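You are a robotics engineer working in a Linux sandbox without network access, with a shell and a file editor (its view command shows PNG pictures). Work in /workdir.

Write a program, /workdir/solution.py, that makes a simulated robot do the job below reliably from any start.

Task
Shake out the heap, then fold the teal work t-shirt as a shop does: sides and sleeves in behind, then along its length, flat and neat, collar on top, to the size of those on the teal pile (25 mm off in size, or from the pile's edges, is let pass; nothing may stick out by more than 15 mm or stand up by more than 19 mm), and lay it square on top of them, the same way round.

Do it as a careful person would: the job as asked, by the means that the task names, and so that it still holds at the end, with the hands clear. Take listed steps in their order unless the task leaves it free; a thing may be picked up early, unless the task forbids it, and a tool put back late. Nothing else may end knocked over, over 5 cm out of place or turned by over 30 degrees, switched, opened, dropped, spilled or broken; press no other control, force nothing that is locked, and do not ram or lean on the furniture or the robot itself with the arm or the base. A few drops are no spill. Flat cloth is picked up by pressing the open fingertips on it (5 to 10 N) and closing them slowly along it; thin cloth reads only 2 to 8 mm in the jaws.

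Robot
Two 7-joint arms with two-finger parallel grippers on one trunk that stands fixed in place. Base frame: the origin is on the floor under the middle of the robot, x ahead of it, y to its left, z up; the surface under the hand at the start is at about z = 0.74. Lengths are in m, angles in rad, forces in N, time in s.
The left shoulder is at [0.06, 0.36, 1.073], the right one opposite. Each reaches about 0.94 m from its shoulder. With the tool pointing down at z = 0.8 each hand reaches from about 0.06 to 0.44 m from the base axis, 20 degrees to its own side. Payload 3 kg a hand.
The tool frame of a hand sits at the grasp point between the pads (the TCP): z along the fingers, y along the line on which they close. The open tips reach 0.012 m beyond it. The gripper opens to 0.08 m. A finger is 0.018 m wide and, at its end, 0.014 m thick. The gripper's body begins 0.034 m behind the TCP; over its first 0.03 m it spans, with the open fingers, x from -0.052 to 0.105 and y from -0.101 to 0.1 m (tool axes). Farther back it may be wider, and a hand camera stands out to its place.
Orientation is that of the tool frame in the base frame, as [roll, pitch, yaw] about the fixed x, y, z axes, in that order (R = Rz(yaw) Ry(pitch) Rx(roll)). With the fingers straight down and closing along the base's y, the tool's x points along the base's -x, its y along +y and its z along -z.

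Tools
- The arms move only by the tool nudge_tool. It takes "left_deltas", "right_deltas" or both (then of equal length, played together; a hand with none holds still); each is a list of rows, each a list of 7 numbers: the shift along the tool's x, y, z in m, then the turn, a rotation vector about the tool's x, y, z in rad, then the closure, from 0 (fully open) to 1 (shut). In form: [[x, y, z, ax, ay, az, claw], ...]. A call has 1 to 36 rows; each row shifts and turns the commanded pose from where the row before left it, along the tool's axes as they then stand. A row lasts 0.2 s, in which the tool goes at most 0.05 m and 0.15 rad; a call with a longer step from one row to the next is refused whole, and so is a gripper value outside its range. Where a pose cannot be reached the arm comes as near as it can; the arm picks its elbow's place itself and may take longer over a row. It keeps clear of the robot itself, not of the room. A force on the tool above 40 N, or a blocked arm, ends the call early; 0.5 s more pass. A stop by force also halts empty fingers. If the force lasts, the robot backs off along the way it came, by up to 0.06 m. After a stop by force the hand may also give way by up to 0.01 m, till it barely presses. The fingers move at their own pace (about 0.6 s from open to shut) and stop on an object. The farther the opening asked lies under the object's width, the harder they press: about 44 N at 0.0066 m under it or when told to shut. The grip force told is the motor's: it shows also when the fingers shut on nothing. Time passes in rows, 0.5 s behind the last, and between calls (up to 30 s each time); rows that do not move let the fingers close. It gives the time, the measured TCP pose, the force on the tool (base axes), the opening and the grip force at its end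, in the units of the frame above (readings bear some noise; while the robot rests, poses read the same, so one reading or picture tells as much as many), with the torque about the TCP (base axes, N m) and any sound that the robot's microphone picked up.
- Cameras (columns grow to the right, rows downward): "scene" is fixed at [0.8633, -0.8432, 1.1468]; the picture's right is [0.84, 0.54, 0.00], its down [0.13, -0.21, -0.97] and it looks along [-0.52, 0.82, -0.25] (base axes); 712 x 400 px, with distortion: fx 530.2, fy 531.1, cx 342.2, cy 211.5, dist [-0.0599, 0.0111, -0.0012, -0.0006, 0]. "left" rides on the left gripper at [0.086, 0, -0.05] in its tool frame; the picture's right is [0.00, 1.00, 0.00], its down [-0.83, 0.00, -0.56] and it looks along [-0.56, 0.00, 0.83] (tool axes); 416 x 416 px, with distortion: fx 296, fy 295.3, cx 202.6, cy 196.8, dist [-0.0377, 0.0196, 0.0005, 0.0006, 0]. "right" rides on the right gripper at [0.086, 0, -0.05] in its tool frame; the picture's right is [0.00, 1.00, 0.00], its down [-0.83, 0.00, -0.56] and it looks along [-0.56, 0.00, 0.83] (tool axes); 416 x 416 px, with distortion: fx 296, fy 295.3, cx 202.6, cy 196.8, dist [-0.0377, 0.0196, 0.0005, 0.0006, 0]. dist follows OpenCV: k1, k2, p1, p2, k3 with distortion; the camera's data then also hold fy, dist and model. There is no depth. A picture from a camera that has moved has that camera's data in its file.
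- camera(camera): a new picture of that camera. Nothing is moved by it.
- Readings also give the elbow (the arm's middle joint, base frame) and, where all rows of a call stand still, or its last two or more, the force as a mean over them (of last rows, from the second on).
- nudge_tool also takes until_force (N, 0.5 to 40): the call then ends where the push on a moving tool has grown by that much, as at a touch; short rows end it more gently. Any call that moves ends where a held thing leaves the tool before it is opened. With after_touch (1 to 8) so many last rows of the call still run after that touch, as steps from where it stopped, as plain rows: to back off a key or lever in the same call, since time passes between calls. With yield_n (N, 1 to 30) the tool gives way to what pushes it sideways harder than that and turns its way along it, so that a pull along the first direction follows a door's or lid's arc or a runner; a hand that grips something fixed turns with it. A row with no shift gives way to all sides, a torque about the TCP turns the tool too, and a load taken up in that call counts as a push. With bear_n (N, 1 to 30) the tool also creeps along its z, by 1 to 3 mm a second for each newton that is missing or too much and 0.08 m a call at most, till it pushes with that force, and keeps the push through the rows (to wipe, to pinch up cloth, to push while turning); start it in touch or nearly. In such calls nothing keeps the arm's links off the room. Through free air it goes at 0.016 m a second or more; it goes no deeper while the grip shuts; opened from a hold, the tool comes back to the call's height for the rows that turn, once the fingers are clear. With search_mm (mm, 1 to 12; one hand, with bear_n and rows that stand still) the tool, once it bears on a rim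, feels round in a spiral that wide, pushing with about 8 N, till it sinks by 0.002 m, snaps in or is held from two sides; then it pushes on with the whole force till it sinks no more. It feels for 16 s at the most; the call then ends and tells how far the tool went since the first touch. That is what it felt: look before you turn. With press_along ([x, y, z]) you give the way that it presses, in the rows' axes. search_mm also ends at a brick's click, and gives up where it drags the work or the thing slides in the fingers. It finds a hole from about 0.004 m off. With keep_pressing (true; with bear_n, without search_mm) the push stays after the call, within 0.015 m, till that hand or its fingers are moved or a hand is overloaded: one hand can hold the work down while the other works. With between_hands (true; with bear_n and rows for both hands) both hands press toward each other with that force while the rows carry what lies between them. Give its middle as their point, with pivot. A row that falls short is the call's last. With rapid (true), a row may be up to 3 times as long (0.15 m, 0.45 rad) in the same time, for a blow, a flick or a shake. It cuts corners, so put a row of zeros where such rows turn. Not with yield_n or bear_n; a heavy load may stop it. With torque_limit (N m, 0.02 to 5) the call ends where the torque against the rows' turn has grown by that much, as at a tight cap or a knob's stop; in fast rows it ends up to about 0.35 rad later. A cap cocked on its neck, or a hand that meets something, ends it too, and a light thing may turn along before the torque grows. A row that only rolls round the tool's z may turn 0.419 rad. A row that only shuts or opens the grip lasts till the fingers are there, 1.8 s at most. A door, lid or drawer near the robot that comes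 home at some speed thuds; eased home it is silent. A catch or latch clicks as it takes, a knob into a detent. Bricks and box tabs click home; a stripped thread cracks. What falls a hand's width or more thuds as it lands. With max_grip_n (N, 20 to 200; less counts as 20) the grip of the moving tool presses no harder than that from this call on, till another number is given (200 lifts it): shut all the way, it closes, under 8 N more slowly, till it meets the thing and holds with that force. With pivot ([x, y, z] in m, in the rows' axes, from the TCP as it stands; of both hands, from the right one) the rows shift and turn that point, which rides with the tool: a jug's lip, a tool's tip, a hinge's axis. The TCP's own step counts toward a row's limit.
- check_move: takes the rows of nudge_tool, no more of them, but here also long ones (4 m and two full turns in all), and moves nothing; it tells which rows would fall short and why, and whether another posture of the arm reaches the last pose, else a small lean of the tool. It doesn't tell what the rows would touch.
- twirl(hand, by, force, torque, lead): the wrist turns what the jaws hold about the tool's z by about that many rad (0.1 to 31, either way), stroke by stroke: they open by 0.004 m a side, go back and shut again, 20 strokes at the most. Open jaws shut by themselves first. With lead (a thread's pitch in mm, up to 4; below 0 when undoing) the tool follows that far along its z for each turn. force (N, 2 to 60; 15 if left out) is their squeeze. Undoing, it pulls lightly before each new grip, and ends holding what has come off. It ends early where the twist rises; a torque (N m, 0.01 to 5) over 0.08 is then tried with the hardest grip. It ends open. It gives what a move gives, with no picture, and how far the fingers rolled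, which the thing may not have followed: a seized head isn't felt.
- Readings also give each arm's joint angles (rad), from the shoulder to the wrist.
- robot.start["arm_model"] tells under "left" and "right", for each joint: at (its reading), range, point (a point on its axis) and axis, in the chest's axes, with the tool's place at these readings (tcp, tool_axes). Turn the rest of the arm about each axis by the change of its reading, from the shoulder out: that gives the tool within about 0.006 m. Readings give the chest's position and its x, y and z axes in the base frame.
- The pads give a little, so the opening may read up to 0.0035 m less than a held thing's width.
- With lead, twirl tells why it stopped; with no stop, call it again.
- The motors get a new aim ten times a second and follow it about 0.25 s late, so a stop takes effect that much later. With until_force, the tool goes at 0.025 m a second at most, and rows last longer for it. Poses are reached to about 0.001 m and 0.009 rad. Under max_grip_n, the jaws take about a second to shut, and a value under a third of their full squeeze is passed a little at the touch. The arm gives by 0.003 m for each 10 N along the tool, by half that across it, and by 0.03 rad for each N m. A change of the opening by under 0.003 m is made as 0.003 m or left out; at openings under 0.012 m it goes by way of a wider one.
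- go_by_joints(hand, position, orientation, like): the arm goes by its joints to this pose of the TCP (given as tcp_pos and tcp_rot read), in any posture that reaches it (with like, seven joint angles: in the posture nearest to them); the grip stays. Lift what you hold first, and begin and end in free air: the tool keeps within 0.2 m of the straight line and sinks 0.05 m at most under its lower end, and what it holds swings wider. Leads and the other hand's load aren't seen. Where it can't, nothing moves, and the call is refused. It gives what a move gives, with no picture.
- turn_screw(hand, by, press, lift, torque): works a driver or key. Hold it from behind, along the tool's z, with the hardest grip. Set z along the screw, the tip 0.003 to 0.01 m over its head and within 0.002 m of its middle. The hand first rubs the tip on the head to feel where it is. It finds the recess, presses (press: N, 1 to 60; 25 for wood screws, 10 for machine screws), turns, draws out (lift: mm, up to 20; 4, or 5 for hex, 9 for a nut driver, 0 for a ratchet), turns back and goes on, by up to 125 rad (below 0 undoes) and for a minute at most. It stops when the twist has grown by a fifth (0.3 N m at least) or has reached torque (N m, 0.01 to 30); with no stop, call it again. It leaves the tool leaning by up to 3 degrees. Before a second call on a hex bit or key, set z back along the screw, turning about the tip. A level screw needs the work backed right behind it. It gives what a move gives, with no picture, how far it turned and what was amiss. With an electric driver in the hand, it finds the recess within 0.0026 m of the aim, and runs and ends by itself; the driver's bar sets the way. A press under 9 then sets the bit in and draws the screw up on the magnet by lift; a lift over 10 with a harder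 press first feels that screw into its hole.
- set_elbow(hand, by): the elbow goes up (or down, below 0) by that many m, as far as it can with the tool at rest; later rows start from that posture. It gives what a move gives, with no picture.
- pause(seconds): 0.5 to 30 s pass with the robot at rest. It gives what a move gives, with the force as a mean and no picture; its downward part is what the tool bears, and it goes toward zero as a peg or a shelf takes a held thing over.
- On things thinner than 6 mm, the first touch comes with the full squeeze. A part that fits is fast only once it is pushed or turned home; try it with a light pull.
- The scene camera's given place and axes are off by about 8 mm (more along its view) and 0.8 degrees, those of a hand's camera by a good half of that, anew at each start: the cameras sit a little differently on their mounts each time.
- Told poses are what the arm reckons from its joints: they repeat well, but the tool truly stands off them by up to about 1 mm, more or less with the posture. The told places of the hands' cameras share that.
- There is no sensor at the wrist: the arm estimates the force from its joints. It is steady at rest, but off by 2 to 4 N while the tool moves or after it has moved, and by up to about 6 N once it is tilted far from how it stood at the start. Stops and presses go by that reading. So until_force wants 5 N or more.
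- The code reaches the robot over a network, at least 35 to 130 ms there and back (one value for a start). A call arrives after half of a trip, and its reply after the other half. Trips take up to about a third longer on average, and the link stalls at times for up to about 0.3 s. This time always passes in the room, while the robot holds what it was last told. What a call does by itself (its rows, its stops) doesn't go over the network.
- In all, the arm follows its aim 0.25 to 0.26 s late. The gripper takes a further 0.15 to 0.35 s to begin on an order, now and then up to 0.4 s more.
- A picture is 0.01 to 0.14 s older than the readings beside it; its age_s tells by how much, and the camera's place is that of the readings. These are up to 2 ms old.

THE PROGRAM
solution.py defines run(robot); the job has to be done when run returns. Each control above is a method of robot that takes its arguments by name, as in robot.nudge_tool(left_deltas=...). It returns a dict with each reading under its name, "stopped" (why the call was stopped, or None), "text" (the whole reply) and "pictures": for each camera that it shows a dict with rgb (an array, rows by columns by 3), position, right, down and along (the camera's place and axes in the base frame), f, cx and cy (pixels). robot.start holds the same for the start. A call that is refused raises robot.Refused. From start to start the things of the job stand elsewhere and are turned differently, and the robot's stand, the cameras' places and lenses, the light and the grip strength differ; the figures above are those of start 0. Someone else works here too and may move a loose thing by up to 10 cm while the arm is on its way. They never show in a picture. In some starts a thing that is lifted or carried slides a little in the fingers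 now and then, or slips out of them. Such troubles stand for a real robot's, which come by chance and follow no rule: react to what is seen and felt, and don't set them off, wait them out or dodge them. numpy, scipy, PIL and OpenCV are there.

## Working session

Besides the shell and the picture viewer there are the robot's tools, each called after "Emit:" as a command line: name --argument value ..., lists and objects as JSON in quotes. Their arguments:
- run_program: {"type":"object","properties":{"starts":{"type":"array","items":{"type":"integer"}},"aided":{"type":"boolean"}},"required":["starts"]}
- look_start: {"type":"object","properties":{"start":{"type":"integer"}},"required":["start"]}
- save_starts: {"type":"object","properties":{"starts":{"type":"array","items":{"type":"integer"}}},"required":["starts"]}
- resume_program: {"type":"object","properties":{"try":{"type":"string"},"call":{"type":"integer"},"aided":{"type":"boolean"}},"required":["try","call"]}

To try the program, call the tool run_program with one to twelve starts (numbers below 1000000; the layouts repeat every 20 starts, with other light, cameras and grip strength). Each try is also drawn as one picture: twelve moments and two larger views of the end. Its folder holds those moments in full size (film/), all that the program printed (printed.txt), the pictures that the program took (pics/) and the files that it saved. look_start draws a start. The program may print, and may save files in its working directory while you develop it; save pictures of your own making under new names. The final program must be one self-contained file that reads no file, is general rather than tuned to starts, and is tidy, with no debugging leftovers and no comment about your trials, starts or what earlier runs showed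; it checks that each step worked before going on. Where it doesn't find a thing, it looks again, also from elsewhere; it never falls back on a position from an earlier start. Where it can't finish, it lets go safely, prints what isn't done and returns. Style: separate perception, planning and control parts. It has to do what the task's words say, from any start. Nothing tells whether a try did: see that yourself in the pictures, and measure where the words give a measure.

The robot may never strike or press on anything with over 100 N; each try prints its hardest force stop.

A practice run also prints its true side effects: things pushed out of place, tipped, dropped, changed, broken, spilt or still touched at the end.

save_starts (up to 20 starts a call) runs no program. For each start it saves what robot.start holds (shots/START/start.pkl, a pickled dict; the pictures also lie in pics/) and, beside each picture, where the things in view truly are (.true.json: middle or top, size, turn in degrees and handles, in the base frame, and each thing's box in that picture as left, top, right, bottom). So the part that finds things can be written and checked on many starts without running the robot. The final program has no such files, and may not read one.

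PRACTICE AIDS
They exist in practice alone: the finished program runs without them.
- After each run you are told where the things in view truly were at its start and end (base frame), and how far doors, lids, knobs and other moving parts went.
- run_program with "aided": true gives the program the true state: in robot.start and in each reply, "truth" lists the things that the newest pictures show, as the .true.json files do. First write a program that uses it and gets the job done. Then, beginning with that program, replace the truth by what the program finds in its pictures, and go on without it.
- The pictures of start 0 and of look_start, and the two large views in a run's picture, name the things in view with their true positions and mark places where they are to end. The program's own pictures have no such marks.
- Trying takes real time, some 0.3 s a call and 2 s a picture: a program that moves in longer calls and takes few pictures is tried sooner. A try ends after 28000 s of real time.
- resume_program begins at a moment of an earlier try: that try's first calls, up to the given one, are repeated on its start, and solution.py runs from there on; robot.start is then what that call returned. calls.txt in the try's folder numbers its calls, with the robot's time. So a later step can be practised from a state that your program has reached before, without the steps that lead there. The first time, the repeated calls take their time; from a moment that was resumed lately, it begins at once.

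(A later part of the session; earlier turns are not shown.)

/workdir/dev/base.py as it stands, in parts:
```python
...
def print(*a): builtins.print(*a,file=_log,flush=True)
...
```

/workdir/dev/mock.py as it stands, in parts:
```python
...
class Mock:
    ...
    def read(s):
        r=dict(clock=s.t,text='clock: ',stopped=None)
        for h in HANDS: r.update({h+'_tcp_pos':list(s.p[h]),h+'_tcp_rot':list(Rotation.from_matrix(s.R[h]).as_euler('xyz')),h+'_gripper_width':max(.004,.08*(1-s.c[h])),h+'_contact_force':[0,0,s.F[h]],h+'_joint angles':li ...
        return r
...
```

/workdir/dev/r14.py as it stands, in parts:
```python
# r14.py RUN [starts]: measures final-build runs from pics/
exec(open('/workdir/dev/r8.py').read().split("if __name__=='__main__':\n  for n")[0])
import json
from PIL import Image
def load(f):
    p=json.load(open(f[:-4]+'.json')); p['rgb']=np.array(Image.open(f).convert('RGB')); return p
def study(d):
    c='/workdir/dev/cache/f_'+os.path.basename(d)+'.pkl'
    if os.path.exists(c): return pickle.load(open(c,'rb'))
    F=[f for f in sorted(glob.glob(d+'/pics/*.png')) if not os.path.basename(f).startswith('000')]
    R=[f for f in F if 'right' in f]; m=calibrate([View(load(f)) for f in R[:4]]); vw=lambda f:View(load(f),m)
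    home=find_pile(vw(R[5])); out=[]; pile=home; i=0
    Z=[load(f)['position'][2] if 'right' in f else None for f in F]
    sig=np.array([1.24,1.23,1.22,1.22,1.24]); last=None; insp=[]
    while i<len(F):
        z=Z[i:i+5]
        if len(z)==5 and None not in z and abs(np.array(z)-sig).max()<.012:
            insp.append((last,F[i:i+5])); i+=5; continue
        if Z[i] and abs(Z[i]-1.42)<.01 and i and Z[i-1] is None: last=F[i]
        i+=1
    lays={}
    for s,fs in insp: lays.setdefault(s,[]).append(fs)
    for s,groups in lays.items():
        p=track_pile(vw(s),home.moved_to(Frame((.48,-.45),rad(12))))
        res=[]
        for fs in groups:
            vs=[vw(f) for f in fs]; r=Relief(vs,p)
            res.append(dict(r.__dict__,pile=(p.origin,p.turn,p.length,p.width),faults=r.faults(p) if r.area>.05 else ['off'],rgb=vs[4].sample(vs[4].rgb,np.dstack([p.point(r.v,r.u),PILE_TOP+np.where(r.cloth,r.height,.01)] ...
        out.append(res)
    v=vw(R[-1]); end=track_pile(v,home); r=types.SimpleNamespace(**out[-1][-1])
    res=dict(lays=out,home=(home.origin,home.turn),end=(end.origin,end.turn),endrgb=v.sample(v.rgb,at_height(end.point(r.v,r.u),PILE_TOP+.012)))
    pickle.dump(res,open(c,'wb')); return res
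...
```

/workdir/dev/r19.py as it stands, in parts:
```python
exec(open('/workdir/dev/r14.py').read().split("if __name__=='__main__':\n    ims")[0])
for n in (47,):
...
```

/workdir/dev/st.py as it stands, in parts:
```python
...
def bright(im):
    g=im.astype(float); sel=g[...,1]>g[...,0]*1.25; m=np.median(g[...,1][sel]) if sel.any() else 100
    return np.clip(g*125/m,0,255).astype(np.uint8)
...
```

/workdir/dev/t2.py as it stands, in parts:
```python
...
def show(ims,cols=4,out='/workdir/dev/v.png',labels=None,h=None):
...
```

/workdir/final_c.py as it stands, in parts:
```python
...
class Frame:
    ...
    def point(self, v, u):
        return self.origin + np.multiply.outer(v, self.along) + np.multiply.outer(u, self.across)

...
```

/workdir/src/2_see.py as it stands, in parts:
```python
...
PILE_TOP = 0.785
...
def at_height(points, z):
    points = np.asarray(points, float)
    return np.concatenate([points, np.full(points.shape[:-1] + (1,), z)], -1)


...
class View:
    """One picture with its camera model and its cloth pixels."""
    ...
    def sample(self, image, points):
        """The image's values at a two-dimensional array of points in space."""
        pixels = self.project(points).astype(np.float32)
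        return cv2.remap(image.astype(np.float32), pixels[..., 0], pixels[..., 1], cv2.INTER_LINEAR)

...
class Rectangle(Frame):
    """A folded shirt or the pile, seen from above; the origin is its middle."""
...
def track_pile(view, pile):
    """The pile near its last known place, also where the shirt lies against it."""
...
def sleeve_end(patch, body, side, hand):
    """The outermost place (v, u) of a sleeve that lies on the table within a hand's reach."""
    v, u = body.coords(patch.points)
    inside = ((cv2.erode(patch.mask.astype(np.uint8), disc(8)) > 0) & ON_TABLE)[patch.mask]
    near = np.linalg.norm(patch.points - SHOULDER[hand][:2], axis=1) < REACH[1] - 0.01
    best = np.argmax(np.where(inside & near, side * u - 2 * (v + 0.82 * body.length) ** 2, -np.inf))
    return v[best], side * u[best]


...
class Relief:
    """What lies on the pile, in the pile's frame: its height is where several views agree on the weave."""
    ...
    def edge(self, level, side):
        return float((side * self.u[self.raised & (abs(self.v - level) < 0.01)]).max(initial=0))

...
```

View /workdir/dev/v.png

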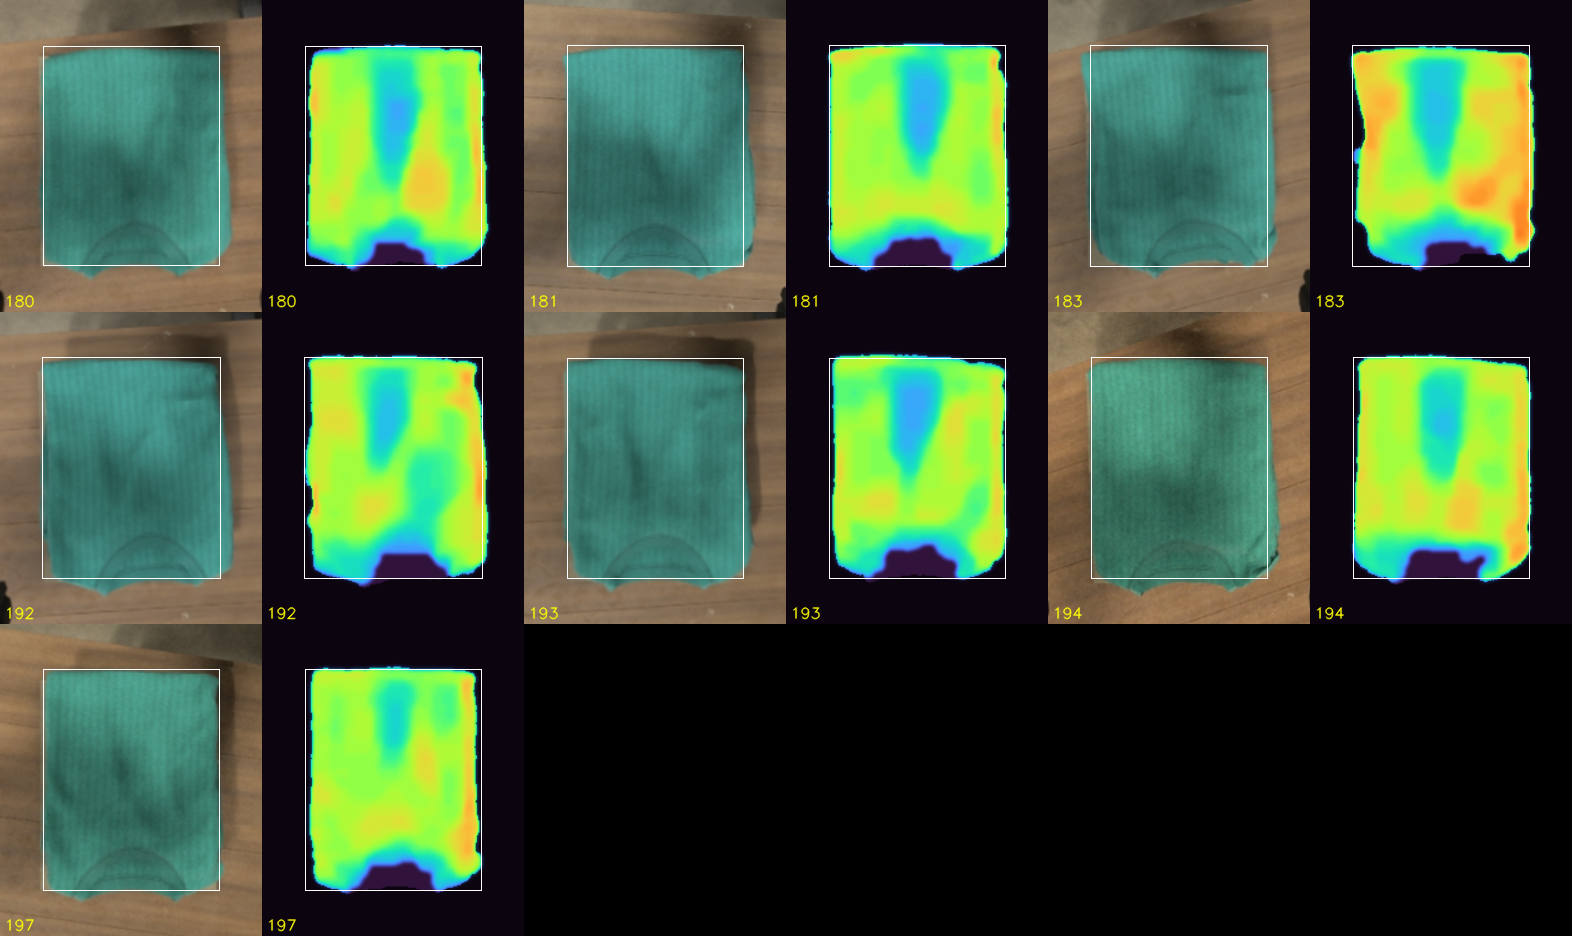

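```bash
cd /workdir; cat > dev/r22.py <<'E'
exec(open('/workdir/dev/r14.py').read().split("if __name__=='__main__':\n    ims")[0])
d='/workdir/runs/047_start192'; s=study(d)
R=[f for f in sorted(glob.glob(d+'/pics/*right.png')) if not os.path.basename(f).startswith('000')]; m=pickle.load(open('/workdir/dev/cache/m_192.pkl','rb')); vw=lambda f:View(load(f),m)
sv=[f for f in R if abs(load(f)['position'][2]-1.42)<.01][-1]; p=track_pile(vw(sv),Rectangle(*s['lays'][-1][-1]['pile']))
vs=[vw(f) for f in [f for f in R if abs(load(f)['position'][2]-1.23)<.025][-5:]]; r=Relief(vs,p)
for sg in (1,-1):
    print(sg,'raised edge',[round(1000*r.edge(l,sg)) for l in np.linspace(-.14,.1,7)],'outermost',round(1000*(sg*r.u[r.cloth]).max()))
    v=vs[3 if sg>0 else 2]; c=v.sample(v.cloth,at_height(p.point(r.v,r.u),PILE_TOP+.018))>.5
    print('   silhouette',[round(1000*(sg*r.u[c&(abs(r.v-l)<.01)]).max()) for l in np.linspace(-.14,.1,7)])
show([cv2.resize(bright(v.rgb),None,fx=1.7,fy=1.7) for v in (vs[2],vs[1])],2)
E
python3 dev/r22.py
```

```text
1 raised edge [130, 140, 142, 148, 148, 150, 150] outermost 150
   silhouette [138, 142, 148, 152, 154, 154, 156]
-1 raised edge [132, 130, 134, 140, 142, 132, 136] outermost 150
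   silhouette [138, 138, 140, 144, 148, 150, 144]
```

View /workdir/dev/v.png

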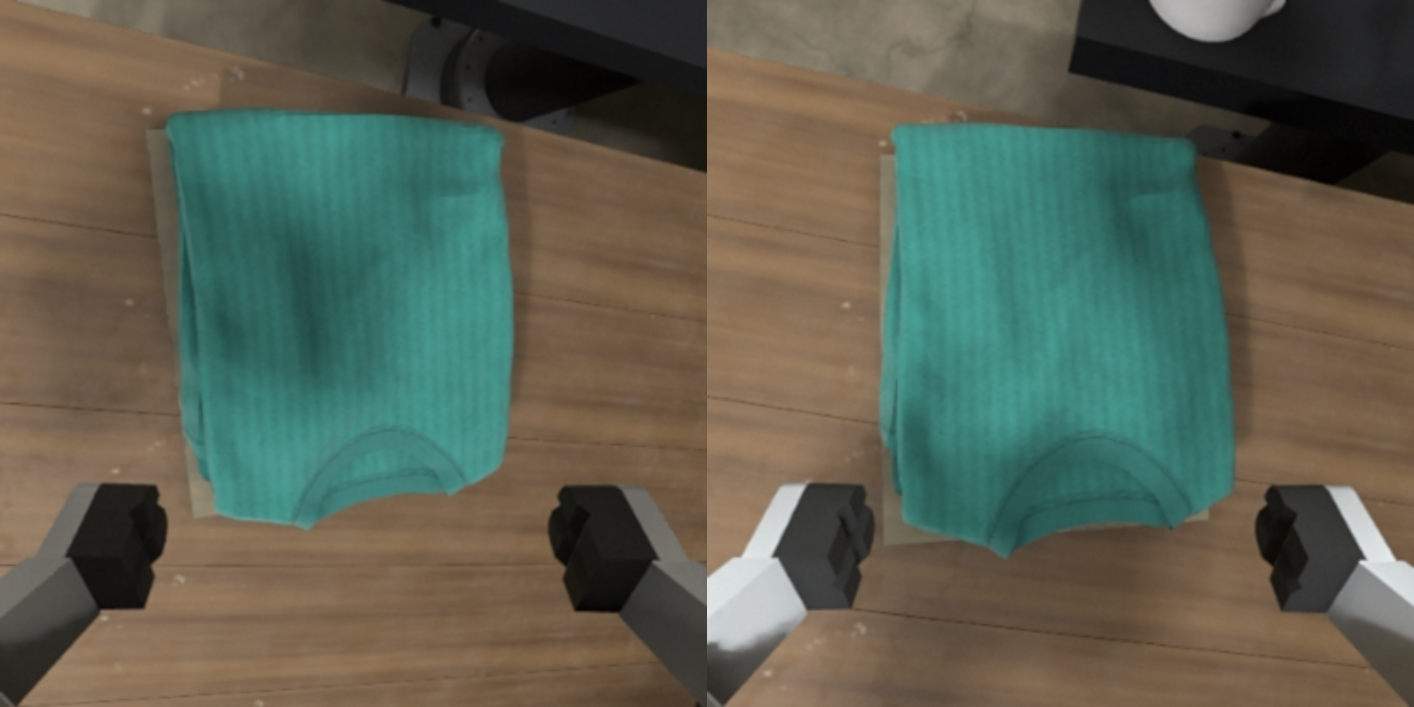

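```bash
cd /workdir && cmp solution.py final_c.py && echo same && python3 -m py_compile solution.py && echo compiles && wc -l solution.py && grep -nE "open\(|pickle|truth|imwrite|np\.save|np\.load" solution.py | head
```

```text
same
compiles
1485 solution.py
```

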